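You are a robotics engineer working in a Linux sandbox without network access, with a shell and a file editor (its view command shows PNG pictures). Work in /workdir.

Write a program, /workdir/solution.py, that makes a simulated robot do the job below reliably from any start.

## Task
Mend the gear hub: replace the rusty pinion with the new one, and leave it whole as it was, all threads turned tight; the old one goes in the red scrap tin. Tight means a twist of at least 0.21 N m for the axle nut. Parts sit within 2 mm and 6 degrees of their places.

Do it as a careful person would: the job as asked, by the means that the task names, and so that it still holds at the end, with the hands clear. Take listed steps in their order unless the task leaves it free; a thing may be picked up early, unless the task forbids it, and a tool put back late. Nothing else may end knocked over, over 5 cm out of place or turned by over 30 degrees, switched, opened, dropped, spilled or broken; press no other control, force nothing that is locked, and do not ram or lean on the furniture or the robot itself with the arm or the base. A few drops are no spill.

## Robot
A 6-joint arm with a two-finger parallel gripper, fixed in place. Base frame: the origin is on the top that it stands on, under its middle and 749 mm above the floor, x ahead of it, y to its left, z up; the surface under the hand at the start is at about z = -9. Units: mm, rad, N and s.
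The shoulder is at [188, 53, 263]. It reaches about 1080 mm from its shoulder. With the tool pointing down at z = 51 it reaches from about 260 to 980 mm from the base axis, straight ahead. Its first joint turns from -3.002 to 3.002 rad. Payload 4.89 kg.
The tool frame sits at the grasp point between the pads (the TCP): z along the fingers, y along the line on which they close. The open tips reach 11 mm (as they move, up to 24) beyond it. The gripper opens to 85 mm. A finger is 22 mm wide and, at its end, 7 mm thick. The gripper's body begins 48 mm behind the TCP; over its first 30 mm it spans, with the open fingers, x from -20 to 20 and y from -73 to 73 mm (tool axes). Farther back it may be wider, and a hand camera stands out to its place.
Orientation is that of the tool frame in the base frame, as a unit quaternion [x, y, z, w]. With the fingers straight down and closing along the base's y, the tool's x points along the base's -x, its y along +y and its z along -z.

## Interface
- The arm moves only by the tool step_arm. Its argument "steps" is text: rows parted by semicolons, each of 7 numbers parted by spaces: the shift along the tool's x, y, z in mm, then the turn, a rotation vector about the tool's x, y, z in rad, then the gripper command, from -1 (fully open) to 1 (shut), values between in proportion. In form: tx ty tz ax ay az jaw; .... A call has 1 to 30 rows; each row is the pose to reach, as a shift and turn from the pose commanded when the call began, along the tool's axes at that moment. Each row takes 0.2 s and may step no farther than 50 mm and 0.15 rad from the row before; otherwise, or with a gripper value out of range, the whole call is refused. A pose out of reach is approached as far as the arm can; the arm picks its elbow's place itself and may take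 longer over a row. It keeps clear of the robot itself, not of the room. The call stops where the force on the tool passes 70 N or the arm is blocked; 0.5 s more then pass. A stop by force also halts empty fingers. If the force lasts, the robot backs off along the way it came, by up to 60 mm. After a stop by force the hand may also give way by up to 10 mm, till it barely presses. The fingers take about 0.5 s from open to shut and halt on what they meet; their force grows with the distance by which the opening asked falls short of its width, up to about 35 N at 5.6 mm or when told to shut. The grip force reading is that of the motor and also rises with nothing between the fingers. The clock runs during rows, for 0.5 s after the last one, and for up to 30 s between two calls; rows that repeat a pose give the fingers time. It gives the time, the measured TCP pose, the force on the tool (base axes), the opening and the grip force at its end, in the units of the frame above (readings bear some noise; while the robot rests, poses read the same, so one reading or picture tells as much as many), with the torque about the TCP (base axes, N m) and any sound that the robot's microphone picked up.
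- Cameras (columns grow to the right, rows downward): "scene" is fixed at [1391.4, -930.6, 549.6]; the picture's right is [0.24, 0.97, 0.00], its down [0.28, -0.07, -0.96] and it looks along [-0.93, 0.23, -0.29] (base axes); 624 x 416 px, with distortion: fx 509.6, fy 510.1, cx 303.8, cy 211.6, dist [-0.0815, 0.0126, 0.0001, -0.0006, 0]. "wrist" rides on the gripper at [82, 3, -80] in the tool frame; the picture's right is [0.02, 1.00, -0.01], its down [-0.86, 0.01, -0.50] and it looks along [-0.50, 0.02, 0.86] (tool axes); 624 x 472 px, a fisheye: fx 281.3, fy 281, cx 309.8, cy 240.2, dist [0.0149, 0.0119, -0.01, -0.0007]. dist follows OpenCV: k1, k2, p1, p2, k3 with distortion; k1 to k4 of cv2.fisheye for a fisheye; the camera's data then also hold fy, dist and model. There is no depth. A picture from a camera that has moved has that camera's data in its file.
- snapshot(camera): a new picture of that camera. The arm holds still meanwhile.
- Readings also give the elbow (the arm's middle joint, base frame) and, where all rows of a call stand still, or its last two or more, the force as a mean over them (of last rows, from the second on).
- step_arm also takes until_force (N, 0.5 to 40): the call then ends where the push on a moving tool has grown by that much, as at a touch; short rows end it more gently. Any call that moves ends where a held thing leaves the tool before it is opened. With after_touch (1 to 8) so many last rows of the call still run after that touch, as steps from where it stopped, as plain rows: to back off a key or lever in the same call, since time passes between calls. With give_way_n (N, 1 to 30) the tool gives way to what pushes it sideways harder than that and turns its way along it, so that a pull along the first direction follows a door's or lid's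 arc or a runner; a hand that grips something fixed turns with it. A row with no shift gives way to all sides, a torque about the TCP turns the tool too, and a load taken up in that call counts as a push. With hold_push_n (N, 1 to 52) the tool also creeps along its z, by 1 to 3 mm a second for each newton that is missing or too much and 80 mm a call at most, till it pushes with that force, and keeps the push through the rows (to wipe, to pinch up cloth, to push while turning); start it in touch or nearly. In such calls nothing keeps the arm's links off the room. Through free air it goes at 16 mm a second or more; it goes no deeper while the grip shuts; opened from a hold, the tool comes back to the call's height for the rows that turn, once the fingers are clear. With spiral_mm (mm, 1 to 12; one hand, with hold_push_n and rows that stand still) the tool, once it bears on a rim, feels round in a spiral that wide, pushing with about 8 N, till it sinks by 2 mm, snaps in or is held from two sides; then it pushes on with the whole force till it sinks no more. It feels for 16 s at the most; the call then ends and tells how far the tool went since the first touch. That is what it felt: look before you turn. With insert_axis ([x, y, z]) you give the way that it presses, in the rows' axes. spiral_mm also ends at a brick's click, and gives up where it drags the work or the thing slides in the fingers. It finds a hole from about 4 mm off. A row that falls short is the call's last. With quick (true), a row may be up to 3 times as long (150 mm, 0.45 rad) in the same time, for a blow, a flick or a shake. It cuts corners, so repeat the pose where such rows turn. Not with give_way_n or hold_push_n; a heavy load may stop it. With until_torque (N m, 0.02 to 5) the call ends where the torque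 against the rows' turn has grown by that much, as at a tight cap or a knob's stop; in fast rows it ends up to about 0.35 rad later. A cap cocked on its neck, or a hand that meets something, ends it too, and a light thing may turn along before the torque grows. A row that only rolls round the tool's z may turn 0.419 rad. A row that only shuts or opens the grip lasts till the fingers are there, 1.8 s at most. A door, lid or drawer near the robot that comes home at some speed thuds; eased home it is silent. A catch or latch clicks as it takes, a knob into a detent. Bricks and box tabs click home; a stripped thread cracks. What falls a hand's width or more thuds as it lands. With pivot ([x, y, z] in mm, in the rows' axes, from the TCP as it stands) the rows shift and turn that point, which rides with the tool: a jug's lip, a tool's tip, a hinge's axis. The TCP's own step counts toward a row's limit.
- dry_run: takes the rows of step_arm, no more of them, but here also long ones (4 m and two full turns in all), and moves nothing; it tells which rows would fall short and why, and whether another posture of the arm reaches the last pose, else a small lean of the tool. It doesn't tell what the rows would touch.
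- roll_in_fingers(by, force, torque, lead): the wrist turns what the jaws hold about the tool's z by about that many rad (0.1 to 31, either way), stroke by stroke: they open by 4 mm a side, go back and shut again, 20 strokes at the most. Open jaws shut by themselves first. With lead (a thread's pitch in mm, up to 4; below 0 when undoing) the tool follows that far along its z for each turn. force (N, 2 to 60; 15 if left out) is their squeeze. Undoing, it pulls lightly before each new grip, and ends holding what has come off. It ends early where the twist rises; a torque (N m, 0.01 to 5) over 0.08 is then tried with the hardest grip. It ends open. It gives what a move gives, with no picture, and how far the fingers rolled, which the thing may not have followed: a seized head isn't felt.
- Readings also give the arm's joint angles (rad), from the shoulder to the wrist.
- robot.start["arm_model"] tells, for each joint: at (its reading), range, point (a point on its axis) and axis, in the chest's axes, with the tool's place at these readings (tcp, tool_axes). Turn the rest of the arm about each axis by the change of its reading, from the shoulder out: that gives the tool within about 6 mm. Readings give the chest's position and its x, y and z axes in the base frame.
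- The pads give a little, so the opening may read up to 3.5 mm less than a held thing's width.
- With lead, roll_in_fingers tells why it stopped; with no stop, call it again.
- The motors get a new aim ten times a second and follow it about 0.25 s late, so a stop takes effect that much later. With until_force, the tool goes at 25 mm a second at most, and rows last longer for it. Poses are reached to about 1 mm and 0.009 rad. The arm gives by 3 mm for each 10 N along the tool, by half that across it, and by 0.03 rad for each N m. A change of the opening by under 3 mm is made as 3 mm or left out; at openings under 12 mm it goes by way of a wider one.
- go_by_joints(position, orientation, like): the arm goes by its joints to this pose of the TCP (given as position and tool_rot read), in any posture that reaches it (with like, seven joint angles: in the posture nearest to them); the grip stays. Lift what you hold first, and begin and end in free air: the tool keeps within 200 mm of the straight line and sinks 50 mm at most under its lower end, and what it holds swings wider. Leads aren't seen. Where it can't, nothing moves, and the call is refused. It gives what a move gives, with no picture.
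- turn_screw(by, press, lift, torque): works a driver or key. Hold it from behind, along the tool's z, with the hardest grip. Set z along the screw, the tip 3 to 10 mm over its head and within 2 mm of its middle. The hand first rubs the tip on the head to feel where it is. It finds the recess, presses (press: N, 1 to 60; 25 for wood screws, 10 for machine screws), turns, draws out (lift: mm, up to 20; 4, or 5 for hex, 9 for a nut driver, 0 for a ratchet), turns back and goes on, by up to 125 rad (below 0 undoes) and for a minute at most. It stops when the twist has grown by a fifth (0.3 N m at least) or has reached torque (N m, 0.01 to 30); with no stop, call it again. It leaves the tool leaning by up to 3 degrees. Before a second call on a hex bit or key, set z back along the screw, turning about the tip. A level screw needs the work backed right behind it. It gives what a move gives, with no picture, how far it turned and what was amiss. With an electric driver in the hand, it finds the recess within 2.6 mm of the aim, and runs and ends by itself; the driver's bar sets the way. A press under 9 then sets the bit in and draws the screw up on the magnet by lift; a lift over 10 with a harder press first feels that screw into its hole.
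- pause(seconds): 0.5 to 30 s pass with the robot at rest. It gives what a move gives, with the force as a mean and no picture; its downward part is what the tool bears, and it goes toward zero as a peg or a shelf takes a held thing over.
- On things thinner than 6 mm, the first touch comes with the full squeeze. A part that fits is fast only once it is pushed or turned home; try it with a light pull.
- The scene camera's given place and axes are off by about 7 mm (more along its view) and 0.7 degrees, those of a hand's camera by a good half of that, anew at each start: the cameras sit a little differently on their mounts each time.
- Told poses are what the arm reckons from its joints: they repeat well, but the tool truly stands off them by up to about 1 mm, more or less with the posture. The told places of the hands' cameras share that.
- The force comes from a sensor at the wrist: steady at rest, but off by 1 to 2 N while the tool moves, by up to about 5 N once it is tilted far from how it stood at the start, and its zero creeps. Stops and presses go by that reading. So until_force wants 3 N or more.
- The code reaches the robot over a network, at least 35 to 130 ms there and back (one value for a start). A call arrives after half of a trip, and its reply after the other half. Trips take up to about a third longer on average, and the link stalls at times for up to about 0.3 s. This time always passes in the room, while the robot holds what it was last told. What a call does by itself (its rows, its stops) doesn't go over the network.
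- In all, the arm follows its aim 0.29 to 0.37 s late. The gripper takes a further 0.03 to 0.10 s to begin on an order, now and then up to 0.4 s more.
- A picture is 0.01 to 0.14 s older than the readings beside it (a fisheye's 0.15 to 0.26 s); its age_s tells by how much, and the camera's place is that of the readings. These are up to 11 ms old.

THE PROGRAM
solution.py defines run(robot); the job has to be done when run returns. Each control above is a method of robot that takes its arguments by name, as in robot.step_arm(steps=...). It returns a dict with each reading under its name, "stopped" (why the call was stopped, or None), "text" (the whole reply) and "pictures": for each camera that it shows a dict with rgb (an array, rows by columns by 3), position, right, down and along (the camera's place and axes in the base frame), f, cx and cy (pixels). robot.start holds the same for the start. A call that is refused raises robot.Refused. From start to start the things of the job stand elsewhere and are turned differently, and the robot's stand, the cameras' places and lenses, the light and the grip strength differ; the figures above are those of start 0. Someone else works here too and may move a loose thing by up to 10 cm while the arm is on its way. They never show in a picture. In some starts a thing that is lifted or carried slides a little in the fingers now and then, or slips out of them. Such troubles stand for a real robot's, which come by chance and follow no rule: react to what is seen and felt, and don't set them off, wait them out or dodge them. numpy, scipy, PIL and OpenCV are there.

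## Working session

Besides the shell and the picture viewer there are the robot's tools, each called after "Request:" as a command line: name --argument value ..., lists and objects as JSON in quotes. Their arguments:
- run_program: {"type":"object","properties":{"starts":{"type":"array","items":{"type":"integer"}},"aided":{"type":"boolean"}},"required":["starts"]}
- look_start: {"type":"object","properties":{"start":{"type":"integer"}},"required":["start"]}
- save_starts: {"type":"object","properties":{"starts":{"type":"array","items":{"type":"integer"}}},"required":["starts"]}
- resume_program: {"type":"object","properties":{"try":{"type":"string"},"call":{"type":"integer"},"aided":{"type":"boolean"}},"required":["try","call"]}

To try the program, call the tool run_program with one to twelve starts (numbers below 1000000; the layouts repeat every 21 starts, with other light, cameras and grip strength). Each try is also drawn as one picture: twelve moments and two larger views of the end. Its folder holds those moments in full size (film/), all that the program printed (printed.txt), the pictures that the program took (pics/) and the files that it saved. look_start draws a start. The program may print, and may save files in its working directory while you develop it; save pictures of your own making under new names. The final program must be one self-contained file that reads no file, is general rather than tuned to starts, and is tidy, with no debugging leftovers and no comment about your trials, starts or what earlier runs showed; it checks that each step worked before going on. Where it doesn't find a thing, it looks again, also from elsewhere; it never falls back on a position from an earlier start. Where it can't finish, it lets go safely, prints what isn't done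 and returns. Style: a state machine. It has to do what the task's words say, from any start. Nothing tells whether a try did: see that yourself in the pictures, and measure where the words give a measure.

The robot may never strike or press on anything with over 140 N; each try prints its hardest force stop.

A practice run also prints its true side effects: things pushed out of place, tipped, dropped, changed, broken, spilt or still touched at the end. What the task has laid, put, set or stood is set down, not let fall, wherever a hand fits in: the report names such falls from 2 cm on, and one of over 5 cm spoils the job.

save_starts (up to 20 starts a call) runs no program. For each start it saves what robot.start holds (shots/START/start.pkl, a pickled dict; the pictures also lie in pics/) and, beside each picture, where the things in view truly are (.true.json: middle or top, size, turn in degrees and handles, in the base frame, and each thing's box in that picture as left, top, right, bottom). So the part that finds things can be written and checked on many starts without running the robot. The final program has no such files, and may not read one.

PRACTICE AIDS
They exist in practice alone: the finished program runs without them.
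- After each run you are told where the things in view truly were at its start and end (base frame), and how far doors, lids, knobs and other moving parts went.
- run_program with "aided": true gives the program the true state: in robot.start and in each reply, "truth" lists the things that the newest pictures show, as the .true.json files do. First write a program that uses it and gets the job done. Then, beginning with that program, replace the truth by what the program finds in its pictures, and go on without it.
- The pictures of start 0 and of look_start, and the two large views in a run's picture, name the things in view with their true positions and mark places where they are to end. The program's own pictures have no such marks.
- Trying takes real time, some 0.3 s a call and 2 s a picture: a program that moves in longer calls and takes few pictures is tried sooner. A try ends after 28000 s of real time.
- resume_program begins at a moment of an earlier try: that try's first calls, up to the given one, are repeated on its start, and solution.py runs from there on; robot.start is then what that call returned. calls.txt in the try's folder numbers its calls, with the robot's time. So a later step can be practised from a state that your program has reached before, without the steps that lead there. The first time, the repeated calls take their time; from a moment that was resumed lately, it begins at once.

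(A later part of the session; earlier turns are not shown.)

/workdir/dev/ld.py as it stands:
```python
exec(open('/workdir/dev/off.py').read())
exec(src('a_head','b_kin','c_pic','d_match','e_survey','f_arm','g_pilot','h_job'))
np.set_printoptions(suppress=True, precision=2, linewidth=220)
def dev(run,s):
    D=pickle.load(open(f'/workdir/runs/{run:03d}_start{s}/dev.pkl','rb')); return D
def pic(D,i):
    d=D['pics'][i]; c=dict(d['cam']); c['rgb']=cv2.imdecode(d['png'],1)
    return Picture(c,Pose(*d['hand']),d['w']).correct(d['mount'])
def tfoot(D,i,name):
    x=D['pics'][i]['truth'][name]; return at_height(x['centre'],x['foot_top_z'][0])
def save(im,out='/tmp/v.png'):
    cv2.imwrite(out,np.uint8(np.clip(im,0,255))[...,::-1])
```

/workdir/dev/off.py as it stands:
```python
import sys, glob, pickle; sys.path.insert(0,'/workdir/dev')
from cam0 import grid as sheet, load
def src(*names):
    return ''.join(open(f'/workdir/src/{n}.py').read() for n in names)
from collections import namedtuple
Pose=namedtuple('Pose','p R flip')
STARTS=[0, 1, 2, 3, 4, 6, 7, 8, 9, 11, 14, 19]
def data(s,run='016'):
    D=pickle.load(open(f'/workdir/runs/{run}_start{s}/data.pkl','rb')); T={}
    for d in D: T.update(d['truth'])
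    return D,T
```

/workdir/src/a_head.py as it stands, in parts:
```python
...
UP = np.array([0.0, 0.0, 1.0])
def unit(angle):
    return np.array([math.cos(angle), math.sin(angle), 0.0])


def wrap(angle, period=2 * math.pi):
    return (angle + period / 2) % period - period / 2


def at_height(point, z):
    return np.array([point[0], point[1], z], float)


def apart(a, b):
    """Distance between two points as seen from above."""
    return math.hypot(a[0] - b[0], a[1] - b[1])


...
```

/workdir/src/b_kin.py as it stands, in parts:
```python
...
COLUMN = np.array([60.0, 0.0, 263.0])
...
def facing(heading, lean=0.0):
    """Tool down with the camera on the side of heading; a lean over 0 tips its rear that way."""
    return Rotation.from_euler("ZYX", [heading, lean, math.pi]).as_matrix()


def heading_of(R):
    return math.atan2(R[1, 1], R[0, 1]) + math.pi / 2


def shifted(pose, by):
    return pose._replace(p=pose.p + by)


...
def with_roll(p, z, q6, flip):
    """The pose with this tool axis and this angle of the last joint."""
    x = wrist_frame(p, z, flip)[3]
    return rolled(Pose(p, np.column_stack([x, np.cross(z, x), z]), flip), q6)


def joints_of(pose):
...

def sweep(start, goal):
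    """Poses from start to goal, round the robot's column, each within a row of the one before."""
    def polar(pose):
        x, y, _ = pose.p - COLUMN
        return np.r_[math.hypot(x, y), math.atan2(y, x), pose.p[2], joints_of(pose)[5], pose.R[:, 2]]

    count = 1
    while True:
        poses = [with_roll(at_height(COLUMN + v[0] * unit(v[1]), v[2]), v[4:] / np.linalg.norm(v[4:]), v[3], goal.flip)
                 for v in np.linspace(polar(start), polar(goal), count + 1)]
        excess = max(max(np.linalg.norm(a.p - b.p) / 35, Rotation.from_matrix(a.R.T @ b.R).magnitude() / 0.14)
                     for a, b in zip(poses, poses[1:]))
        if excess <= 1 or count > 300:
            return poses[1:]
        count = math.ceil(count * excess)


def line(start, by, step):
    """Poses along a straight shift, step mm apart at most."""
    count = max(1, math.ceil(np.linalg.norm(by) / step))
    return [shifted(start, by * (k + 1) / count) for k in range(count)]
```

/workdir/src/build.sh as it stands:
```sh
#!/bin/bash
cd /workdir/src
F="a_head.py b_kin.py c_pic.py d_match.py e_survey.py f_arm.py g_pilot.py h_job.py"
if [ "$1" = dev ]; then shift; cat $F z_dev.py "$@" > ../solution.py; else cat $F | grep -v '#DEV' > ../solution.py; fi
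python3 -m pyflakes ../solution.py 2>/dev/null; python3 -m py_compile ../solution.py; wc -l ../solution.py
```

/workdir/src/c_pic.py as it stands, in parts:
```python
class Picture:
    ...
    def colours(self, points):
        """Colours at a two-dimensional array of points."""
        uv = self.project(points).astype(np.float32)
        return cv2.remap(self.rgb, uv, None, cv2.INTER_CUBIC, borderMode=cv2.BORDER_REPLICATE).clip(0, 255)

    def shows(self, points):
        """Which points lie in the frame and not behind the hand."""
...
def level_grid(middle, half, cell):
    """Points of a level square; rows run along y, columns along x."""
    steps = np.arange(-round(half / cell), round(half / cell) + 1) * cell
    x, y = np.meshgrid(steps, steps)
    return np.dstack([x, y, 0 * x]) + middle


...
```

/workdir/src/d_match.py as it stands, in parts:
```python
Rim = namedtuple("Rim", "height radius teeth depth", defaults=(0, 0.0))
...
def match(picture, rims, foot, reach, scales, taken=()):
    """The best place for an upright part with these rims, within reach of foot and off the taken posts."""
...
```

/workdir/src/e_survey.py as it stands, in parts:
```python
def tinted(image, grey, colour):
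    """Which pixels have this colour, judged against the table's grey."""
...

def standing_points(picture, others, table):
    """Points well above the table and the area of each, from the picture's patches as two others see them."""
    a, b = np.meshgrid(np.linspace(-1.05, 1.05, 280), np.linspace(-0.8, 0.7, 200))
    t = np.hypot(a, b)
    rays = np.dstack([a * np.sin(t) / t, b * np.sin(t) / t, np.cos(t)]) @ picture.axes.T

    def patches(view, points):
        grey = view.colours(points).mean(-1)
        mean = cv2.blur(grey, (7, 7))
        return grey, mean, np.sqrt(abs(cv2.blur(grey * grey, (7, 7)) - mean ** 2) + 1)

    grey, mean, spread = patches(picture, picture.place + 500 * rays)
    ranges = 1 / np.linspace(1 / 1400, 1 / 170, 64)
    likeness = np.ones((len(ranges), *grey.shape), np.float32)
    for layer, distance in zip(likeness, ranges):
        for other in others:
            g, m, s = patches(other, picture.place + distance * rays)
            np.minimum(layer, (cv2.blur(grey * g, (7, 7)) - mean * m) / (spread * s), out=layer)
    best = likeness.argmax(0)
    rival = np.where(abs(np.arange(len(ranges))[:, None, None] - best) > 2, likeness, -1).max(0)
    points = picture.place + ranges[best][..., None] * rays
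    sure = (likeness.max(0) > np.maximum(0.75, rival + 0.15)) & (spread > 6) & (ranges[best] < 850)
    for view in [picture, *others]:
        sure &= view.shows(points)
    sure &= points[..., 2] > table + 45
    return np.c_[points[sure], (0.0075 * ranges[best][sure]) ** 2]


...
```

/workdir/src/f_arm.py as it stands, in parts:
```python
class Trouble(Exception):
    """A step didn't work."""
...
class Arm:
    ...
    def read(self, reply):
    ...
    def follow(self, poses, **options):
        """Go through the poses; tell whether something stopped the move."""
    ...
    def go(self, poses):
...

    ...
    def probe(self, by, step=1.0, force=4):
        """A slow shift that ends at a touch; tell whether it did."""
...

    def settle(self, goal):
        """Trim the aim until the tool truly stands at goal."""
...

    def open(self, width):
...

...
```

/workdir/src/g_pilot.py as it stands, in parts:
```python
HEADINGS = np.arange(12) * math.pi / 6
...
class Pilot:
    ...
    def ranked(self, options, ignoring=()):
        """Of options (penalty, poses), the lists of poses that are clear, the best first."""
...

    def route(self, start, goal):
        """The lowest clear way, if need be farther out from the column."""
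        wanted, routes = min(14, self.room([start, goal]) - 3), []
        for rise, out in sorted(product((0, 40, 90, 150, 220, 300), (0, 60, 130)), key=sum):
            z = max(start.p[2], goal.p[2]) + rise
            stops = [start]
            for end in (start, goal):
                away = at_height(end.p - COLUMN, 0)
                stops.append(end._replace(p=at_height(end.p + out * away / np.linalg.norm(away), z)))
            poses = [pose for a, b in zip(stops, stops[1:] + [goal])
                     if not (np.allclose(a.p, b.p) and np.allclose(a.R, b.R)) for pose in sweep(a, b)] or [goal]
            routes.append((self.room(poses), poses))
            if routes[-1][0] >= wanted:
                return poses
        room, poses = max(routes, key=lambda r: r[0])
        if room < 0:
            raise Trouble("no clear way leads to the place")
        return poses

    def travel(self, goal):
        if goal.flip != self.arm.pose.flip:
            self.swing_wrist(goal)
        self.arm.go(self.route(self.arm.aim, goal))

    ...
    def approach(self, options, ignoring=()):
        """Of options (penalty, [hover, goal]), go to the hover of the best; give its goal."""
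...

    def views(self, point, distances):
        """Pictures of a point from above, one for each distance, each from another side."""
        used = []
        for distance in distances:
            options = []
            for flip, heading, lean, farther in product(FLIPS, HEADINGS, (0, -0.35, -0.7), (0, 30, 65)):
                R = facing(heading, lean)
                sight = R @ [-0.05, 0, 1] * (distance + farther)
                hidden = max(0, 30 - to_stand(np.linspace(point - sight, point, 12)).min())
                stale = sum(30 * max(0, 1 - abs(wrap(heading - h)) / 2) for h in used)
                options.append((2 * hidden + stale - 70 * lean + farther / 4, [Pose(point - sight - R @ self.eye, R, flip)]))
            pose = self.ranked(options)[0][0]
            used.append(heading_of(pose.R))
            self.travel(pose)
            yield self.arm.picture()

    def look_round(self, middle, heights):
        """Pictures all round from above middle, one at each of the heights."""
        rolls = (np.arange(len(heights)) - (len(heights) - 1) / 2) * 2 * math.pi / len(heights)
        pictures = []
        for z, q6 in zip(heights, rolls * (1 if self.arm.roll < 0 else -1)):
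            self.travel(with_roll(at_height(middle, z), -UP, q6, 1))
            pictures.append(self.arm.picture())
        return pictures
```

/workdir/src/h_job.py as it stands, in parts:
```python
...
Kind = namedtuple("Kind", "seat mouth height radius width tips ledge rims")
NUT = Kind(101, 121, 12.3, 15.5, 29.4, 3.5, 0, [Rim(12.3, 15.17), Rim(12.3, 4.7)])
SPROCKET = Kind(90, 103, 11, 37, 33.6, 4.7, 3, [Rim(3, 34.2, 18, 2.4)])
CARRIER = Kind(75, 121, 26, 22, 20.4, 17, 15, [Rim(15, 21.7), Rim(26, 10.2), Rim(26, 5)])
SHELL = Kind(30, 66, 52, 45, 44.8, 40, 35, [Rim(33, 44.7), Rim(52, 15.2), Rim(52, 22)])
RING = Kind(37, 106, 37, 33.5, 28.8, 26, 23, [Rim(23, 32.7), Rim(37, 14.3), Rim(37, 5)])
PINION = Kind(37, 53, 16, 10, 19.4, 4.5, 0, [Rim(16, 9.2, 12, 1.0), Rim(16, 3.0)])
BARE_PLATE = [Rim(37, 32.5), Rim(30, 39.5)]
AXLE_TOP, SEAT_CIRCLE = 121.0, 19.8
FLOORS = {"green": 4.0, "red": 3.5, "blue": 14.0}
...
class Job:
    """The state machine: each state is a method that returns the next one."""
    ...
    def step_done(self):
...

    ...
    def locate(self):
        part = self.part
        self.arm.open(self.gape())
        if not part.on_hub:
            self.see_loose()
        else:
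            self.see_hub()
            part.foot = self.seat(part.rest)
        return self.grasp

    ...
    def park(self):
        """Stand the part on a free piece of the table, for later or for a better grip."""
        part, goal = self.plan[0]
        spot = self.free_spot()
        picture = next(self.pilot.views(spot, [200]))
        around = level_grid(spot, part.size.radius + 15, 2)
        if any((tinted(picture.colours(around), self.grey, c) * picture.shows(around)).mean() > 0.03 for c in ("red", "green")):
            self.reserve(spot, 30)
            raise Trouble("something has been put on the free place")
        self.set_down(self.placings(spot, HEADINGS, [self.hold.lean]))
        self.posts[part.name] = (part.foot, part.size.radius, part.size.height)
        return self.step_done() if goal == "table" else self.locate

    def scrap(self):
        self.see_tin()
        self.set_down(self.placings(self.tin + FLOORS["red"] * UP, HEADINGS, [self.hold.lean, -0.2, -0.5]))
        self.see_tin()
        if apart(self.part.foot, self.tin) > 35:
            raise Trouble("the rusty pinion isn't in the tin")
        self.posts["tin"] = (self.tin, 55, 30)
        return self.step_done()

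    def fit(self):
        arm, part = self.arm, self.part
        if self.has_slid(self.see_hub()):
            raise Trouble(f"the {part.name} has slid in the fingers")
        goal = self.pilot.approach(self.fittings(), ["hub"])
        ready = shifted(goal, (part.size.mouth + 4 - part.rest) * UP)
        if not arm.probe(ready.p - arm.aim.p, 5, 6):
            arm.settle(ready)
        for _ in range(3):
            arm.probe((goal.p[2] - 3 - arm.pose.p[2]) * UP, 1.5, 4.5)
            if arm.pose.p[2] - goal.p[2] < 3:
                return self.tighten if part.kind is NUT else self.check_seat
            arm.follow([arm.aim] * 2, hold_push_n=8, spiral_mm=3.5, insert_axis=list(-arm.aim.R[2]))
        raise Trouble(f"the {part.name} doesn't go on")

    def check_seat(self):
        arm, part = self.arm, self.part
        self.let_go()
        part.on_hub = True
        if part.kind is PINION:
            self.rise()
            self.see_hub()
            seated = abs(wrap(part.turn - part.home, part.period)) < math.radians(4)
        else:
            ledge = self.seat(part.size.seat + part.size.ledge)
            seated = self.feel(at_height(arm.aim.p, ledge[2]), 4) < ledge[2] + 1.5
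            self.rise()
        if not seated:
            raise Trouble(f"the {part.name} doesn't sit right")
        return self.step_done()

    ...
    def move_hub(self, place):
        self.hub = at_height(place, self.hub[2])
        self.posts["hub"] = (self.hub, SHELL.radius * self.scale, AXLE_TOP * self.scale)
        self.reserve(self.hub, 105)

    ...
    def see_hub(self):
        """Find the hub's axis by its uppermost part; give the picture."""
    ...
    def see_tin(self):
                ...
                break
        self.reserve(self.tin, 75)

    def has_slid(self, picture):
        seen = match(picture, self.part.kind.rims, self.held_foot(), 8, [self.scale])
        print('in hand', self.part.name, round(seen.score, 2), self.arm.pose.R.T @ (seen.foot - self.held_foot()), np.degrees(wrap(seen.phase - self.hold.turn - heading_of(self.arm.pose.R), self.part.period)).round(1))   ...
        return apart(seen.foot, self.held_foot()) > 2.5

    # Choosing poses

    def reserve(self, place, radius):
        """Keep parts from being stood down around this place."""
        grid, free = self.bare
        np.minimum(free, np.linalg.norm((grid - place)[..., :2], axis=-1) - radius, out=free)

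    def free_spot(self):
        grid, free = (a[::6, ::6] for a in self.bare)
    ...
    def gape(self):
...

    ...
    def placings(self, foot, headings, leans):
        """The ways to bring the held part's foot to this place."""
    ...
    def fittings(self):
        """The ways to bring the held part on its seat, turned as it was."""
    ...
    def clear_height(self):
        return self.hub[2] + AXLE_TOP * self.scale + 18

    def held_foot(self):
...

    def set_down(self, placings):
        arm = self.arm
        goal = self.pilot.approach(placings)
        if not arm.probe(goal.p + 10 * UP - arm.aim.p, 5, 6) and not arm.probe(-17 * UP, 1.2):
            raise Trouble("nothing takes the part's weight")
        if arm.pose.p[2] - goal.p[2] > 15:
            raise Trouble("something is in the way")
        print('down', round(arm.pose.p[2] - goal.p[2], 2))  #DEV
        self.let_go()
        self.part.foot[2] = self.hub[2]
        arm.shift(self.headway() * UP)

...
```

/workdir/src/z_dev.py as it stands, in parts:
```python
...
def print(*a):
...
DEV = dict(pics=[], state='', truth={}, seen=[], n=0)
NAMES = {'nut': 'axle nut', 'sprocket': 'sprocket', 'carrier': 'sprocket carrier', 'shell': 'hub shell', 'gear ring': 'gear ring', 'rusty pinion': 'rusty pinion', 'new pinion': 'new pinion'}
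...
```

```bash
cd /workdir/src && cat > /workdir/dev/ed.py <<'E'
def sub(f,a,b):
    f='/workdir/src/'+f; s=open(f).read(); assert s.count(a)==1,(f,s.count(a),a); open(f,'w').write(s.replace(a,b))
def cut(f,a,z,b):
    """replace from a up to (not including) z"""
    f='/workdir/src/'+f; s=open(f).read(); assert s.count(a)==1,(f,s.count(a),a); i=s.index(a); j=s.index(z,i+1); open(f,'w').write(s[:i]+b+s[j:])
E
python3 - <<'E'
exec(open('/workdir/dev/ed.py').read())
cut('h_job.py','CARRIER = Kind','PINION = Kind','''CARRIER = Kind(75, 121, 26, 22, 20.4, 17.3, 15.3, [Rim(15, 21.8), Rim(26, 10.2), Rim(26, 4.8)])
SHELL = Kind(30, 66, 52, 45, 44.8, 40, 35.7, [Rim(32, 44.9), Rim(52, 14.8), Rim(51.5, 22.3)])
RING = Kind(37, 106, 37, 33.5, 28.8, 25, 22.3, [Rim(22, 32.9), Rim(37, 14.4), Rim(37, 4.8)])
''')
sub('h_job.py','[Rim(37, 32.5), Rim(30, 39.5)]','[Rim(37, 32.9), Rim(30, 39.9)]')
cut('g_pilot.py','    def route(','    def travel(','''    def route(self, start, goal):
        """A short, clear way: straight, or by corners that lie higher up or farther out from the column."""
        wanted, routes = min(14, self.room([start, goal]) - 3), []
        top = max(start.p[2], goal.p[2])
        from_top = (lambda share: share) if start.p[2] == top else (lambda share: 1 - share)
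        corners = [[between(start, goal, from_top(share), 0, top)] for share in (0, 0.3, 0.55, 0.75)]
        corners += [[between(start, goal, share, out, top + rise) for share in (0, 1)]
                    for rise, out in sorted(product((0, 40, 90, 150, 220, 300), (0, 60, 130)), key=sum)]
        for stops in corners:
            poses = [pose for a, b in zip([start] + stops, stops + [goal]) for pose in sweep(a, b)] or [goal]
            routes.append((self.room(poses), poses))
            if routes[-1][0] >= wanted:
                return poses
        room, poses = max(routes, key=lambda r: r[0])
        if room < 0:
            raise Trouble("no clear way leads to the place")
        return poses

''')
cut('b_kin.py','def sweep(','def line(','''def between(start, goal, share, out=0.0, z=None):
    """A pose part way from start to goal round the robot's column, moved outward and to the height z."""
    def polar(pose):
        x, y, _ = pose.p - COLUMN
        return np.r_[math.hypot(x, y), math.atan2(y, x), pose.p[2], joints_of(pose)[5], pose.R[:, 2]]

    radius, azimuth, height, q6, *axis = (1 - share) * polar(start) + share * polar(goal)
    place = at_height(COLUMN + (radius + out) * unit(azimuth), height if z is None else z)
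    return with_roll(place, axis / np.linalg.norm(axis), q6, goal.flip)


def sweep(start, goal):
    """Poses from start to goal, each within a row of the one before."""
    count = 1
    while True:
        poses = [between(start, goal, share) for share in np.linspace(0, 1, count + 1)]
        excess = max(max(np.linalg.norm(a.p - b.p) / 30, Rotation.from_matrix(a.R.T @ b.R).magnitude() / 0.14)
                     for a, b in zip(poses, poses[1:]))
        if excess <= 1 or count > 300:
            return poses[1:] if excess > 1e-3 else []
        count = math.ceil(count * excess)


''')
sub('g_pilot.py','''    def views(self, point, distances):
        """Pictures of a point from above, one for each distance, each from another side."""''','''    def views(self, point, distances, slant=0.05):
        """Pictures of a point from above, one for each distance, each from another side."""''')
sub('g_pilot.py','R @ [-0.05, 0, 1]','R @ [-slant, 0, 1]')
sub('g_pilot.py','''            self.travel(pose)
            yield self.arm.picture()
''','''            yield self.picture_from(pose)

    def picture_from(self, pose):
        self.travel(pose)
        return self.arm.picture()
''')
cut('g_pilot.py','        pictures = []\n','\n\n','''        return [self.picture_from(with_roll(at_height(middle, z), -UP, q6, 1))
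                for z, q6 in zip(heights, rolls * (1 if self.arm.roll < 0 else -1))]''')
sub('e_survey.py','def standing_points(','''def changed_places(before, after, hub, taken):
    """Where things have come or gone between two like sets of pictures, off the taken posts; the plainest first."""
    grid = level_grid(hub + 10 * UP, 560, 2.0)
    gaps = []
    for old, new in zip(before, after):
        gap = cv2.GaussianBlur(np.log((new.colours(grid) + 20) / (old.colours(grid) + 20)), (0, 0), 1.0)
        shown = old.shows(grid) & new.shows(grid)
        gap = np.linalg.norm(gap - np.median(gap[shown], axis=0), axis=-1)
        gaps.append(cv2.GaussianBlur(gap * shown, (0, 0), 1.5))
    change = np.sort(gaps, axis=0)[len(gaps) // 2]
    for foot, radius, _ in taken:
        change[np.linalg.norm((grid - foot)[..., :2], axis=-1) < radius + 12] = 0
    labels, count = ndimage.label(change > 0.16)
    index = np.arange(count) + 1
    weights = ndimage.sum(change - 0.16, labels, index)
    return [at_height(np.average(grid[labels == k], 0, change[labels == k] - 0.16), hub[2])
            for k in index[np.argsort(-weights)][:4] if weights[k - 1] > 1]


def standing_points(''')
cut('h_job.py','        spot = self.free_spot()\n','        self.posts[part.name] = (part.foot','''        spot = self.free_spot()
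        pose = self.pilot.approach(self.placings(spot, HEADINGS, [self.hold.lean]))
        picture = self.arm.picture()
        if any(self.share(picture, spot, part.size.radius + 15, colour) > 0.03 for colour in ("red", "green")):
            self.reserve(spot, 30)
            raise Trouble("something has been put on the free place")
        self.set_down(pose)
''')
sub('h_job.py','''        self.see_tin()
        self.set_down(self.placings(self.tin + FLOORS["red"] * UP, HEADINGS, [self.hold.lean, -0.2, -0.5]))
''','''        pose = self.pilot.approach(self.placings(self.tin + FLOORS["red"] * UP, HEADINGS, [self.hold.lean, -0.2, -0.5]))
        if self.share(self.arm.picture(), self.tin, 28, "red") < 0.85:
            self.see_tin()
            raise Trouble("the tin isn't under the hand")
        self.set_down(pose)
''')
sub('h_job.py','''    def set_down(self, placings):
        arm = self.arm
        goal = self.pilot.approach(placings)
''','''    def set_down(self, goal):
        arm = self.arm
''')
sub('h_job.py','''        self.arm.open(self.gape())
        if not part.on_hub:
''','''        self.arm.open(self.gape())
        if self.plan[0][1] == "tin":
            self.see_tin()
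        if not part.on_hub:
''')
cut('h_job.py','        if self.has_slid(self.see_hub())','    def check_seat(','''        goal = self.pilot.approach(self.fittings(), ["hub"])
        if self.has_slid():
            raise Trouble(f"the {part.name} has slid in the fingers")
        ready = shifted(goal, (part.size.mouth + 4 - part.rest) * UP)
        if not arm.probe(ready.p - arm.aim.p, 5, 6):
            arm.settle(ready)
        for attempt in range(5):
            if not arm.probe((goal.p[2] - 7 - arm.pose.p[2]) * UP, 1.5, 8 if attempt else 4.5):
                break
            if arm.pose.p[2] - goal.p[2] < 3:
                return self.tighten if part.kind is NUT else self.check_seat
            if attempt % 2:
                arm.follow([arm.aim] * 2, hold_push_n=8, spiral_mm=3.5, insert_axis=list(-arm.aim.R[2]))
        raise Trouble(f"the {part.name} doesn't go on")

''')
cut('h_job.py','    def has_slid(','    # Choosing poses','''    def share(self, picture, place, half, colour):
        """How much of what the picture shows of the table around this place has this colour."""
        around = level_grid(place, half, 2)
        shown = picture.shows(around)
        print('share', colour, (tinted(picture.colours(around), self.grey, colour) * shown).sum() / max(1, shown.sum()))  #DEV
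        return (tinted(picture.colours(around), self.grey, colour) * shown).sum() / max(1, shown.sum())

    def has_slid(self):
        kind = self.part.kind
        top = [rim for rim in kind.rims if rim.height > kind.height - 1] or [Rim(11, 10.8), Rim(11, 16.7)]
        seen = match(self.arm.picture(), top, self.held_foot(), 8, [self.scale])
        print('in hand', self.part.name, round(seen.score, 2), self.arm.pose.R.T @ (seen.foot - self.held_foot()), np.degrees(wrap(seen.phase - self.hold.turn - heading_of(self.arm.pose.R), self.part.period)).round(1))  #DEV
        return apart(seen.foot, self.held_foot()) > 25

''')
sub('h_job.py','self.reserve(self.hub, 105)','self.reserve(self.hub, 85)')
sub('h_job.py','AXLE_TOP * self.scale + 18','AXLE_TOP * self.scale + 12')
open('y_drop.py','w').write('''
import random
def _dropper(self):
    part = self.part; arm = self.arm
    rnd = random.Random(int(abs(self.hub[0] * 1000)) + len(self.plan))
    if part.name == 'new pinion':
        self.pilot.travel(arm.aim._replace(p=at_height(self.hub, self.clear_height() + 30), R=facing(heading_of(arm.aim.R), 0.19)))
    spot = self.free_spot()
    hover = self.pilot.ranked(self.placings(spot, HEADINGS, [self.hold.lean]))[0][0]._replace(flip=arm.aim.flip)
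    poses = self.pilot.route(arm.aim, hover)
    d = rnd.uniform(8, 55 + part.size.radius)
    start = arm.aim
    fine = [between(a, b, t) for a, b in zip([start] + poses, poses) for t in (0.25, 0.5, 0.75, 1)]
    k = next(i for i, p in enumerate(fine) if apart(p.p, start.p) > d)
    arm.go(fine[k % 4:k + 1:4])
    print('DROP', part.name, round(d), self.held_foot() - self.hub)
    self.hold, self.pilot.load = None, []
    arm.open(85)
    self.rise()
    after = [self.pilot.picture_from(p.hand) for p in self.survey]
    places = changed_places(self.survey, after, self.hub, list(self.posts.values()) + ([(part.foot, 10, 0)] if part.name == 'new pinion' else []))
    x = DEV['truth'].get(NAMES[part.name])
    print('PLACES', [p - self.hub for p in places], x and (x['centre'] - self.hub, x['tilt']))
    place = at_height(x['centre'], self.hub[2]) + [rnd.uniform(-6, 6), rnd.uniform(-6, 6), 0] if x else places[0] if places else self.hub
    n = len(DEV['pics'])
    try:
        list(self.pilot.views(place + 15 * UP, [170] * 4, 0.42))
    except Trouble as t:
        print(t)
    DEV['seen'].append(('drop', part.name, n, place, places, dict(self.posts)))
    self.posts[part.name] = (at_height(x['centre'], self.hub[2]) if x else place, part.size.radius + 3, 2 * part.size.radius)
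    if part.name == 'new pinion':
        return None
    return self.step_done()
def park(self): return _dropper(self)
Job.park = Job.scrap = Job.fit = park
''')
E
./build.sh dev y_drop.py
```

```text
1404 ../solution.py
```

Request:
run_program --starts '[0,2,3,4,6,7,9,10]' --aided true

```text
start 0: the program ran to its end; ended at 486 s after 319 calls; force stops 0; side effects: hub sprocket was dropped, not set down; hub nut was dropped, not set down; hub ring was dropped, not set down; hub driver was dropped, not set down; hub shell was dropped, not set down; picture: runs/019_start0/film.png
truly, at the start (base frame, mm): hub holder middle [128.0, -559.0, 53.0], turned 106.0 degrees; new pinion middle [40.0, -396.0, 3.0], turned -83.0 degrees; hub shell middle [128.0, -559.0, 49.0], turned 106.0 degrees; sprocket middle [128.0, -559.0, 90.0], turned 106.0 degrees; axle nut middle [128.0, -559.0, 103.0], turned -88.0 degrees; hub scrap top [292.0, -665.0, -5.0], turned 111.0 degrees; red scrap tin middle [292.0, -665.0, 6.0], turned 111.0 degrees
truly, at the end (base frame, mm): hub holder middle [128.0, -559.0, 53.0], turned 106.0 degrees; pinion middle [113.0, -544.0, 38.0], turned 106.0 degrees; pinion middle [123.0, -578.0, 38.0], turned 106.0 degrees; new pinion middle [40.0, -396.0, 3.0], turned -83.0 degrees; gear ring middle [180.0, -502.0, 30.0], turned 119.0 degrees; hub shell middle [281.0, -538.0, 26.0], turned 127.0 degrees; sprocket carrier middle [288.0, -422.0, 8.0], turned -151.0 degrees; sprocket middle [229.0, -529.0, -3.0], turned 8.0 degrees; axle nut middle [252.0, -578.0, -3.0], turned 6.0 degrees; rusty pinion middle [147.0, -553.0, 38.0], turned 111.0 degrees; hub scrap top [292.0, -665.0, -5.0], turned 111.0 degrees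; green spares dish middle [46.0, -389.0, -4.0], turned 113.0 degrees; red scrap tin middle [292.0, -665.0, 6.0], turned 111.0 degrees; leaflet middle [229.0, -906.0, 116.0], turned 135.0 degrees
left [('rusty pinion', 'tin'), ('new pinion', 'hub')] clock 485.1

start 2: the program ran to its end; ended at 575 s after 332 calls; force stops 0; side effects: hub driver was dropped, not set down; hub sprocket was dropped, not set down; hub nut was dropped, not set down; picture: runs/019_start2/film.png
truly, at the start (base frame, mm): hub holder middle [430.0, -61.0, 59.0], turned -108.0 degrees; new pinion middle [246.0, -110.0, 6.0], turned -29.0 degrees; hub shell middle [430.0, -61.0, 54.0], turned -108.0 degrees; sprocket carrier middle [430.0, -61.0, 88.0], turned -108.0 degrees; sprocket middle [430.0, -61.0, 96.0], turned -108.0 degrees; axle nut middle [430.0, -61.0, 110.0], turned -12.0 degrees; hub scrap top [592.0, 89.0, -2.0], turned -152.0 degrees; reamer middle [479.0, -613.0, 328.0], turned to 0.0 degrees (shut 0.0, open 360.0); citrus press middle [484.0, -610.0, 282.0], turned 120.0 degrees; press arm middle [445.0, -632.0, 550.0], turned to 74.7 degrees (shut 0.0, open 75.0); orange half middle [718.0, -397.0, 176.0], turned -95.0 degrees; orange dish middle [736.0, -428.0, 162.0], turned -60.0 degrees; orange half middle [755.0, -460.0, 176.0], turned -25.0 degrees; drinking glass middle [752.0, -604.0, 204.0], turned -60.0 degrees
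truly, at the end (base frame, mm): 
truly, parts that move: reamer turns from 0 (shut) to 360 (open) degrees: 0 at the start, 0 to 0 on the way, 0 at the end; press arm turns from 0 (shut) to 75 (open) degrees: 74.7 at the start, 74.7 to 74.7 on the way, 74.7 at the end; timer start button slides from 0 (shut) to 3 (open) mm: -0 at the start, -0 to -0 on the way, -0 at the end
left [('gear ring', 'table'), ('rusty pinion', 'tin')] clock 574.6

start 3: the program ran to its end; ended at 713 s after 400 calls; force stops 0; side effects: hub sprocket was dropped, not set down; hub ring was dropped, not set down; hub nut was dropped, not set down; picture: runs/019_start3/film.png
truly, at the start (base frame, mm): hub holder middle [371.0, -13.0, 61.0], turned -104.0 degrees; new pinion middle [184.0, -93.0, 9.0], turned 41.0 degrees; hub shell middle [371.0, -13.0, 56.0], turned -104.0 degrees; sprocket middle [371.0, -13.0, 99.0], turned -104.0 degrees; axle nut middle [371.0, -13.0, 112.0], turned -14.0 degrees; hub scrap top [275.0, 211.0, 0.0], turned -92.0 degrees; leaflet middle [702.0, 97.0, 126.0], turned -150.0 degrees; red scrap tin middle [275.0, 211.0, 11.0], turned -92.0 degrees
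truly, at the end (base frame, mm): 
left [('rusty pinion', 'tin'), ('new pinion', 'hub')] clock 712.8

start 4: the program ran to its end; ended at 676 s after 382 calls; force stops 0; side effects: hub shell was dropped, not set down; hub driver was dropped, not set down; hub sprocket was dropped, not set down; hub nut was dropped, not set down; picture: runs/019_start4/film.png
truly, at the start (base frame, mm): hub holder middle [151.0, 398.0, 55.0], turned -78.0 degrees; new pinion middle [216.0, 226.0, 6.0], turned -161.0 degrees; hub shell middle [151.0, 398.0, 51.0], turned -78.0 degrees; sprocket carrier middle [151.0, 398.0, 83.0], turned -78.0 degrees; sprocket middle [151.0, 398.0, 91.0], turned -78.0 degrees; axle nut middle [151.0, 398.0, 104.0], turned 140.0 degrees; hub scrap top [152.0, 649.0, -2.0], turned -108.0 degrees; reamer middle [756.0, 241.0, 329.0], turned to -0.0 degrees (shut 0.0, open 360.0); citrus press middle [755.0, 247.0, 283.0], turned -175.0 degrees; orange half middle [662.0, 550.0, 175.0], turned -30.0 degrees; green spares dish middle [210.0, 229.0, 0.0], turned -104.0 degrees; orange dish middle [701.0, 553.0, 162.0], turned 5.0 degrees; orange half middle [739.0, 556.0, 175.0], turned 40.0 degrees; orange t-shirt middle [298.0, -66.0, 31.0], its own corners (two of the hem, then the upper outer ends) [[231.0, -60.0, -4.0], [296.0, -46.0, -4.0], [322.0, -132.0, 15.0], [239.0, -13.0, -5.0]], the middle of its top edge [396.0, -97.0, -4.0], 15% lying open
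truly, at the end (base frame, mm): hub holder middle [151.0, 398.0, 55.0], turned -78.0 degrees; pinion middle [164.0, 383.0, 40.0], turned -78.0 degrees; pinion middle [157.0, 417.0, 40.0], turned -78.0 degrees; new pinion middle [216.0, 226.0, 6.0], turned -161.0 degrees; gear ring middle [136.0, 392.0, 90.0], turned -69.0 degrees; hub shell middle [78.0, 488.0, 29.0], turned -59.0 degrees; sprocket carrier middle [-115.0, 314.0, 8.0], turned -18.0 degrees; sprocket middle [226.0, 466.0, 3.0], turned -24.0 degrees; axle nut middle [326.0, 389.0, 0.0], turned -167.0 degrees; rusty pinion middle [131.0, 394.0, 40.0], turned -78.0 degrees; hub scrap top [152.0, 649.0, -2.0], turned -108.0 degrees; red scrap tin middle [152.0, 649.0, 8.0], turned -108.0 degrees; green spares dish middle [210.0, 229.0, 0.0], turned -104.0 degrees
truly, parts that move: reamer turns from 0 (shut) to 360 (open) degrees: -0 at the start, -0 to -0 on the way, -0 at the end; press arm turns from 0 (shut) to 75 (open) degrees: 74.7 at the start, 74.7 to 74.7 on the way, 74.7 at the end
left [('rusty pinion', 'tin'), ('new pinion', 'hub')] clock 675.1

start 6: the program ran to its end; ended at 513 s after 328 calls; force stops 0; side effects: hub scrap was pushed out of place; hub nut was dropped, not set down; hub sprocket was dropped, not set down; hub ring was dropped, not set down; hub shell was dropped, not set down; hub driver was dropped, not set down; picture: runs/019_start6/film.png
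truly, at the start (base frame, mm): hub holder middle [262.0, -226.0, 63.0], turned 169.0 degrees; new pinion middle [52.0, -269.0, 11.0], turned -99.0 degrees; hub shell middle [262.0, -226.0, 58.0], turned 169.0 degrees; sprocket middle [262.0, -226.0, 100.0], turned 169.0 degrees; axle nut middle [262.0, -226.0, 112.0], turned 169.0 degrees; hub scrap top [475.0, -173.0, 3.0], turned 175.0 degrees; orange half middle [357.0, -708.0, 180.0], turned -122.0 degrees; reamer middle [48.0, -793.0, 325.0], turned to -0.0 degrees (shut 0.0, open 360.0); green spares dish middle [63.0, -252.0, 5.0], turned -147.0 degrees
truly, at the end (base frame, mm): 
truly, parts that move: reamer turns from 0 (shut) to 360 (open) degrees: -0 at the start, -0 to -0 on the way, -0 at the end
left [('rusty pinion', 'tin'), ('new pinion', 'hub')] clock 512.7

start 7: the program ran to its end; ended at 593 s after 367 calls; force stops 0; side effects: hub rusty was dropped, not set down; hub nut was dropped, not set down; hub driver was dropped, not set down; hub sprocket was dropped, not set down; hub ring was dropped, not set down; hub shell was dropped, not set down; picture: runs/019_start7/film.png
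truly, at the start (base frame, mm): hub holder middle [243.0, -515.0, 54.0], turned 78.0 degrees; new pinion middle [-11.0, -388.0, 6.0], turned 99.0 degrees; hub shell middle [243.0, -515.0, 50.0], turned 78.0 degrees; sprocket middle [243.0, -515.0, 89.0], turned 78.0 degrees; axle nut middle [243.0, -515.0, 100.0], turned -142.0 degrees; hub scrap top [258.0, -681.0, -2.0], turned 127.0 degrees; orange half middle [-190.0, -899.0, 176.0], turned -175.0 degrees; orange dish middle [-219.0, -923.0, 162.0], turned -140.0 degrees; orange half middle [-247.0, -947.0, 176.0], turned -105.0 degrees; leaflet middle [136.0, -870.0, 125.0], turned 128.0 degrees; drinking glass middle [-389.0, -969.0, 207.0], turned -140.0 degrees; citrus press middle [-443.0, -705.0, 291.0], turned 40.0 degrees; timer start button middle [-294.0, -1073.0, 179.0], slid to -0.0 (shut 0.0, open 3.0); kitchen timer middle [-330.0, -1070.0, 164.0], turned 30.0 degrees; ten second button middle [-319.0, -1088.0, 179.0], slid to -0.0 (shut 0.0, open 3.0); minute button middle [-344.0, -1103.0, 179.0], slid to -0.0 (shut 0.0, open 3.0)
truly, at the end (base frame, mm): hub holder middle [243.0, -515.0, 54.0], turned 78.0 degrees; pinion middle [237.0, -497.0, 39.0], turned 78.0 degrees; pinion middle [230.0, -530.0, 39.0], turned 78.0 degrees; new pinion middle [155.0, -481.0, 3.0], turned -158.0 degrees; gear ring middle [439.0, -518.0, 17.0], turned 65.0 degrees; hub shell middle [268.0, -416.0, 29.0], turned 64.0 degrees; sprocket carrier middle [419.0, -364.0, 10.0], turned 55.0 degrees; sprocket middle [320.0, -553.0, 8.0], turned 70.0 degrees; axle nut middle [477.0, -668.0, 8.0], turned 11.0 degrees; rusty pinion middle [217.0, -463.0, 19.0], turned -177.0 degrees; hub scrap top [258.0, -681.0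, -2.0], turned 127.0 degrees; green spares dish middle [4.0, -390.0, 0.0], turned 145.0 degrees; red scrap tin middle [258.0, -681.0, 8.0], turned 127.0 degrees; leaflet middle [136.0, -870.0, 125.0], turned 128.0 degrees
truly, parts that move: timer start button slides from 0 (shut) to 3 (open) mm: -0 at the start, -0 to -0 on the way, -0 at the end; ten second button slides from 0 (shut) to 3 (open) mm: -0 at the start, -0 to -0 on the way, -0 at the end; minute button slides from 0 (shut) to 3 (open) mm: -0 at the start, -0 to -0 on the way, -0 at the end; reamer turns from 0 (shut) to 360 (open) degrees: -0 at the start, -0 to -0 on the way, -0 at the end
left [('new pinion', 'hub'), ('gear ring', 'hub')] clock 592.6

start 9: the program ran to its end; ended at 566 s after 340 calls; force stops 0; side effects: none; picture: runs/019_start9/film.png
truly, at the start (base frame, mm): hub holder middle [258.0, 592.0, 54.0], turned 27.0 degrees; new pinion middle [463.0, 594.0, 2.0], turned -82.0 degrees; hub shell middle [258.0, 592.0, 50.0], turned 27.0 degrees; sprocket middle [258.0, 592.0, 92.0], turned 27.0 degrees; axle nut middle [258.0, 592.0, 104.0], turned 27.0 degrees; hub scrap top [330.0, 410.0, -6.0], turned -99.0 degrees; red scrap tin middle [330.0, 410.0, 5.0], turned -99.0 degrees; green spares dish middle [462.0, 573.0, -4.0], turned 62.0 degrees
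truly, at the end (base frame, mm): hub holder middle [258.0, 592.0, 54.0], turned 27.0 degrees; new pinion middle [463.0, 594.0, 2.0], turned -82.0 degrees; gear ring middle [259.0, 592.0, 50.0], turned 24.0 degrees; hub shell middle [250.0, 570.0, 94.0], turned 21.0 degrees; sprocket carrier middle [283.0, 828.0, 7.0], turned -6.0 degrees; sprocket middle [246.0, 492.0, 7.0], turned 33.0 degrees; axle nut middle [272.0, 654.0, 14.0], turned 140.0 degrees; hub scrap top [330.0, 410.0, -6.0], turned -99.0 degrees; green spares dish middle [462.0, 573.0, -4.0], turned 62.0 degrees; red scrap tin middle [330.0, 410.0, 5.0], turned -99.0 degrees; orange half middle [-52.0, 861.0, 172.0], turned 50.0 degrees
left [('gear ring', 'table'), ('rusty pinion', 'tin')] clock 565.5

start 10: the program ran to its end; ended at 614 s after 348 calls; force stops 0; side effects: none; picture: runs/019_start10/film.png
truly, at the start (base frame, mm): hub holder middle [431.0, -279.0, 52.0], turned 161.0 degrees; new pinion middle [225.0, -264.0, 4.0], turned 91.0 degrees; hub shell middle [431.0, -279.0, 48.0], turned 161.0 degrees; sprocket middle [431.0, -279.0, 88.0], turned 161.0 degrees; axle nut middle [431.0, -279.0, 99.0], turned 161.0 degrees; hub scrap top [470.0, -100.0, -5.0], turned -161.0 degrees; green spares dish middle [236.0, -249.0, -2.0], turned 162.0 degrees; red scrap tin middle [470.0, -100.0, 6.0], turned -161.0 degrees
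truly, at the end (base frame, mm): hub holder middle [431.0, -279.0, 52.0], turned 161.0 degrees; new pinion middle [225.0, -264.0, 4.0], turned 91.0 degrees; gear ring middle [431.0, -279.0, 48.0], turned 161.0 degrees; hub shell middle [432.0, -278.0, 48.0], turned 166.0 degrees; sprocket carrier middle [675.0, -197.0, 8.0], turned 95.0 degrees; sprocket middle [468.0, -384.0, 6.0], turned -151.0 degrees; axle nut middle [419.0, -361.0, -2.0], turned -8.0 degrees; hub scrap top [470.0, -100.0, -5.0], turned -161.0 degrees; red scrap tin middle [470.0, -100.0, 6.0], turned -161.0 degrees; green spares dish middle [236.0, -249.0, -2.0], turned 162.0 degrees; orange half middle [539.0, -702.0, 174.0], turned -121.0 degrees; leaflet middle [796.0, -402.0, 124.0], turned -168.0 degrees; orange dish middle [542.0, -738.0, 159.0], turned -86.0 degrees; orange half middle [545.0, -775.0, 174.0], turned -51.0 degrees
left [('gear ring', 'table'), ('rusty pinion', 'tin')] clock 613.0
```

```bash
cd /workdir/runs; for d in 019_*; do echo $d; grep '^\(DROP\|PLACES\|[a-z_]*:\|Trace\|[A-Za-z]*Error\)' $d/log.txt | sed 's/array//g; s/\.[0-9]* */ /g; s/  */ /g' | cut -c1-130 | uniq -c | sed 's/^ *1 //' | tr '\n' ' ' | sed 's/DROP/\n/g; s/PLACES/->/g'; echo; done
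```

```text
019_start0

 nut 46 [ 48 0 137 ] -> [([121 , -16 , 0 ])] (([122 , -15 , 7 ]), 180) 
 sprocket 54 [ 39 43 137 ] -> [([108 , 36 , 0 ]), ([138 , -42 , 0 ])] None 
 carrier 21 [ 16 14 138 ] -> [([163 , 137 , 0 ]), ([78 , -9 , 0 ]), ([52 , 40 , 0 ]), ([56 , 20 , 0 ])] (([159 , 136 , 18 ]), 137) 
 shell 84 [ 89 2 132 ] -> [([168 , 13 , 0 ])] (([153 , 20 , 36 ]), 14) 
 gear ring 53 [ 38 45 137 ] -> [([80 , 52 , 0 ])] (([52 , 56 , 40 ]), 19)       9 grasp: no clear pose reaches the place 
019_start10

 nut 58 [ -6 -60 133 ] -> [([ -8 , -79 , 0 ])] (([-12 , -82 , 7 ]), 180) 
 sprocket 51 [-21 -48 133 ] -> [([ 43 , -103 , 0 ])] (([ 37 , -104 , 15 ]), 15) lift: the part left the fingers 
 carrier 8 [ 12 4 134 ] -> [([246 , 84 , 0 ]), ([ 86 , -85 , 0 ])] (([243 , 81 , 17 ]), 137) 
 shell 8 [ -6 -10 133 ] -> [([ 87 , -85 , 0 ]), ([280 , 96 , 0 ])] (([ 0 , 0 , 57 ]), 0)       9 locate: the thing looked for isn't in sight 
019_start2

 nut 33 [ -2 -34 141 ] -> [([ -48 , -174 , 0 ])] None 
 sprocket 34 [ 10 38 141 ] -> [([ 32 , 109 , 0 ])] None 
 carrier 52 [ 27 -49 141 ] -> [([ 85 , -138 , 0 ])] None 
 shell 30 [ -5 31 141 ] -> [([-34 , 55 , 0 ]), ([46 , 45 , 0 ]), ([-29 , 126 , 0 ]), ([ 121 , -121 , 0 ])] None       9 locate: the thing looked for isn't in sight 
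019_start3

 nut 38 [ 3 -38 140 ] -> [([ 0 , -154 , 0 ])] None 
 sprocket 51 [ 18 49 140 ] -> [([ 40 , 100 , 0 ])] None 
 carrier 73 [ 26 70 134 ] -> [([ 44 , 145 , 0 ]), ([ 20 , -131 , 0 ])] None 
 shell 34 [ 18 28 140 ] -> [([138 , 151 , 0 ]), ([ -7 , 126 , 0 ]), ([349 , 72 , 0 ]), ([247 , -46 , 0 ])] None 
 gear ring 43 [ 22 40 140 ] -> [([236 , 132 , 0 ]), ([ 77 , 204 , 0 ]), ([56 , 34 , 0 ]), ([118 , 87 , 0 ])] None       9 locate: the thing looked for isn't in sight 
019_start4

 nut 50 [ 50 22 134 ] -> [([171 , -6 , 0 ])] (([174 , -8 , 6 ]), 0) 
 sprocket 42 [ 32 27 134 ] -> [([75 , 70 , 0 ]), ([160 , 18 , 0 ])] (([74 , 68 , 9 ]), 169) 
 carrier 60 [-56 -32 134 ] -> [([-265 , -83 , 0 ]), ([ 45 , 112 , 0 ]), ([160 , 18 , 0 ])] (([-265 , -83 , 14 ]), 0) 
 shell 98 [-59 80 131 ] -> [([-81 , 87 , 0 ]), ([ 45 , 112 , 0 ]), ([-57 , -11 , 0 ]), ([-263 , -46 , 0 ])] (([-71 , 91 , 35 ]), 15) 
 gear ring 13 [-12 -4 134 ] -> [([-124 , 67 , 0 ]), ([ 45 , 112 , 0 ]), ([-10 , 92 , 0 ]), ([-265 , -45 , 0 ])] (([-14 , -5 , 96 ]), 78)       9 locate: the thing looked for isn't in sight 
019_start6

 nut 22 [ -2 -27 138 ] -> [([ -30 , -115 , 0 ])] (([ -32 , -119 , 6 ]), 0) 
 sprocket 85 [ 62 61 138 ] -> [([63 , 62 , 0 ]), ([ -5 , -103 , 0 ])] (([62 , 62 , 18 ]), 22) 
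 carrier 37 [ 8 -39 138 ] -> [([ 34 , -135 , 0 ]), ([ 4 , 65 , 0 ]), ([-488 , -119 , 0 ])] (([ 32 , -138 , 16 ]), 137) 
 shell 36 [ 28 24 139 ] -> [([209 , 11 , 0 ]), ([ 32 , -106 , 0 ]), ([ -5 , 101 , 0 ]), ([-36 , 52 , 0 ])] None 
 gear ring 74 [-11 -78 128 ] -> [([202 , 12 , 0 ]), ([ 3 , -82 , 0 ]), ([-6 , 98 , 0 ]), ([-31 , 54 , 0 ])] None       9 grasp: no clear pose reaches the place 
019_start7

 nut 26 [ 25 -13 130 ] -> [([ 236 , -151 , 0 ])] (([ 233 , -152 , 14 ]), 90) 
 sprocket 76 [ 72 -34 131 ] -> [([ 75 , -34 , 0 ])] (([ 73 , -34 , 15 ]), 16) 
 carrier 45 [ 17 44 132 ] -> [([177 , 152 , 0 ])] (([174 , 152 , 16 ]), 137) 
 shell 97 [ 33 90 132 ] -> [([35 , 97 , 0 ]), ([56 , 18 , 0 ])] (([24 , 97 , 36 ]), 17) 
 gear ring 27 [ 32 -4 131 ] -> [([197 , 10 , 0 ]), ([54 , 18 , 0 ])] (([195 , -2 , 23 ]), 139) 
 rusty pinion 60 [ 4 60 131 ] -> [([156 , 54 , 0 ]), ([-28 , 56 , 0 ])] (([-26 , 51 , 25 ]), 180) 
 new pinion 58 [ 4 54 131 ] -> [([153 , 57 , 0 ]), ([-74 , 30 , 0 ]), ([-232 , 115 , 0 ])] (([-89 , 34 , 9 ]), 90) 
019_start9

 nut 58 [ 12 61 140 ] -> [([15 , 67 , 0 ])] (([13 , 62 , 23 ]), 0) 
 sprocket 70 [-25 -68 139 ] -> [([-13 , -99 , 0 ])] (([-12 , -99 , 16 ]), 17) 
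 carrier 15 [ 4 21 140 ] -> [([ 18 , 231 , 0 ])] (([ 24 , 236 , 16 ]), 137) 
 shell 30 [-13 -30 139 ] -> [([-56 , -31 , 0 ]), ([ 37 , -52 , 0 ]), ([-15 , 212 , 0 ]), ([ 51 , -125 , 0 ])] (([ -8 , -21 , 103 ]), 39)       9 locate: the thing looked for isn't in sight 
```

```bash
cd /workdir/dev && cat > t5.py <<'E'
exec(open('ld.py').read())
ims=[]
for s in (0,2,3,4,6,7,9,10):
    D=dev(19,s)
    for x in D['seen']:
        if x[0]!='drop' or x[1]=='nut': continue
        _,name,n,place,places,posts=x
        if n>=len(D['pics']): continue
        p=pic(D,n)
        im=np.uint8(p.colours(level_grid(place+15*UP,70,0.7))[::-1][:200,:200]).copy()
        cv2.putText(im,f'{s} {name}',(2,12),0,0.45,(255,255,0)); ims.append(im)
while len(ims)%7: ims.append(ims[0]*0)
save(np.vstack([np.hstack(ims[k:k+7]) for k in range(0,len(ims),7)]))
E
python3 t5.py
```

```text
(no output)
```

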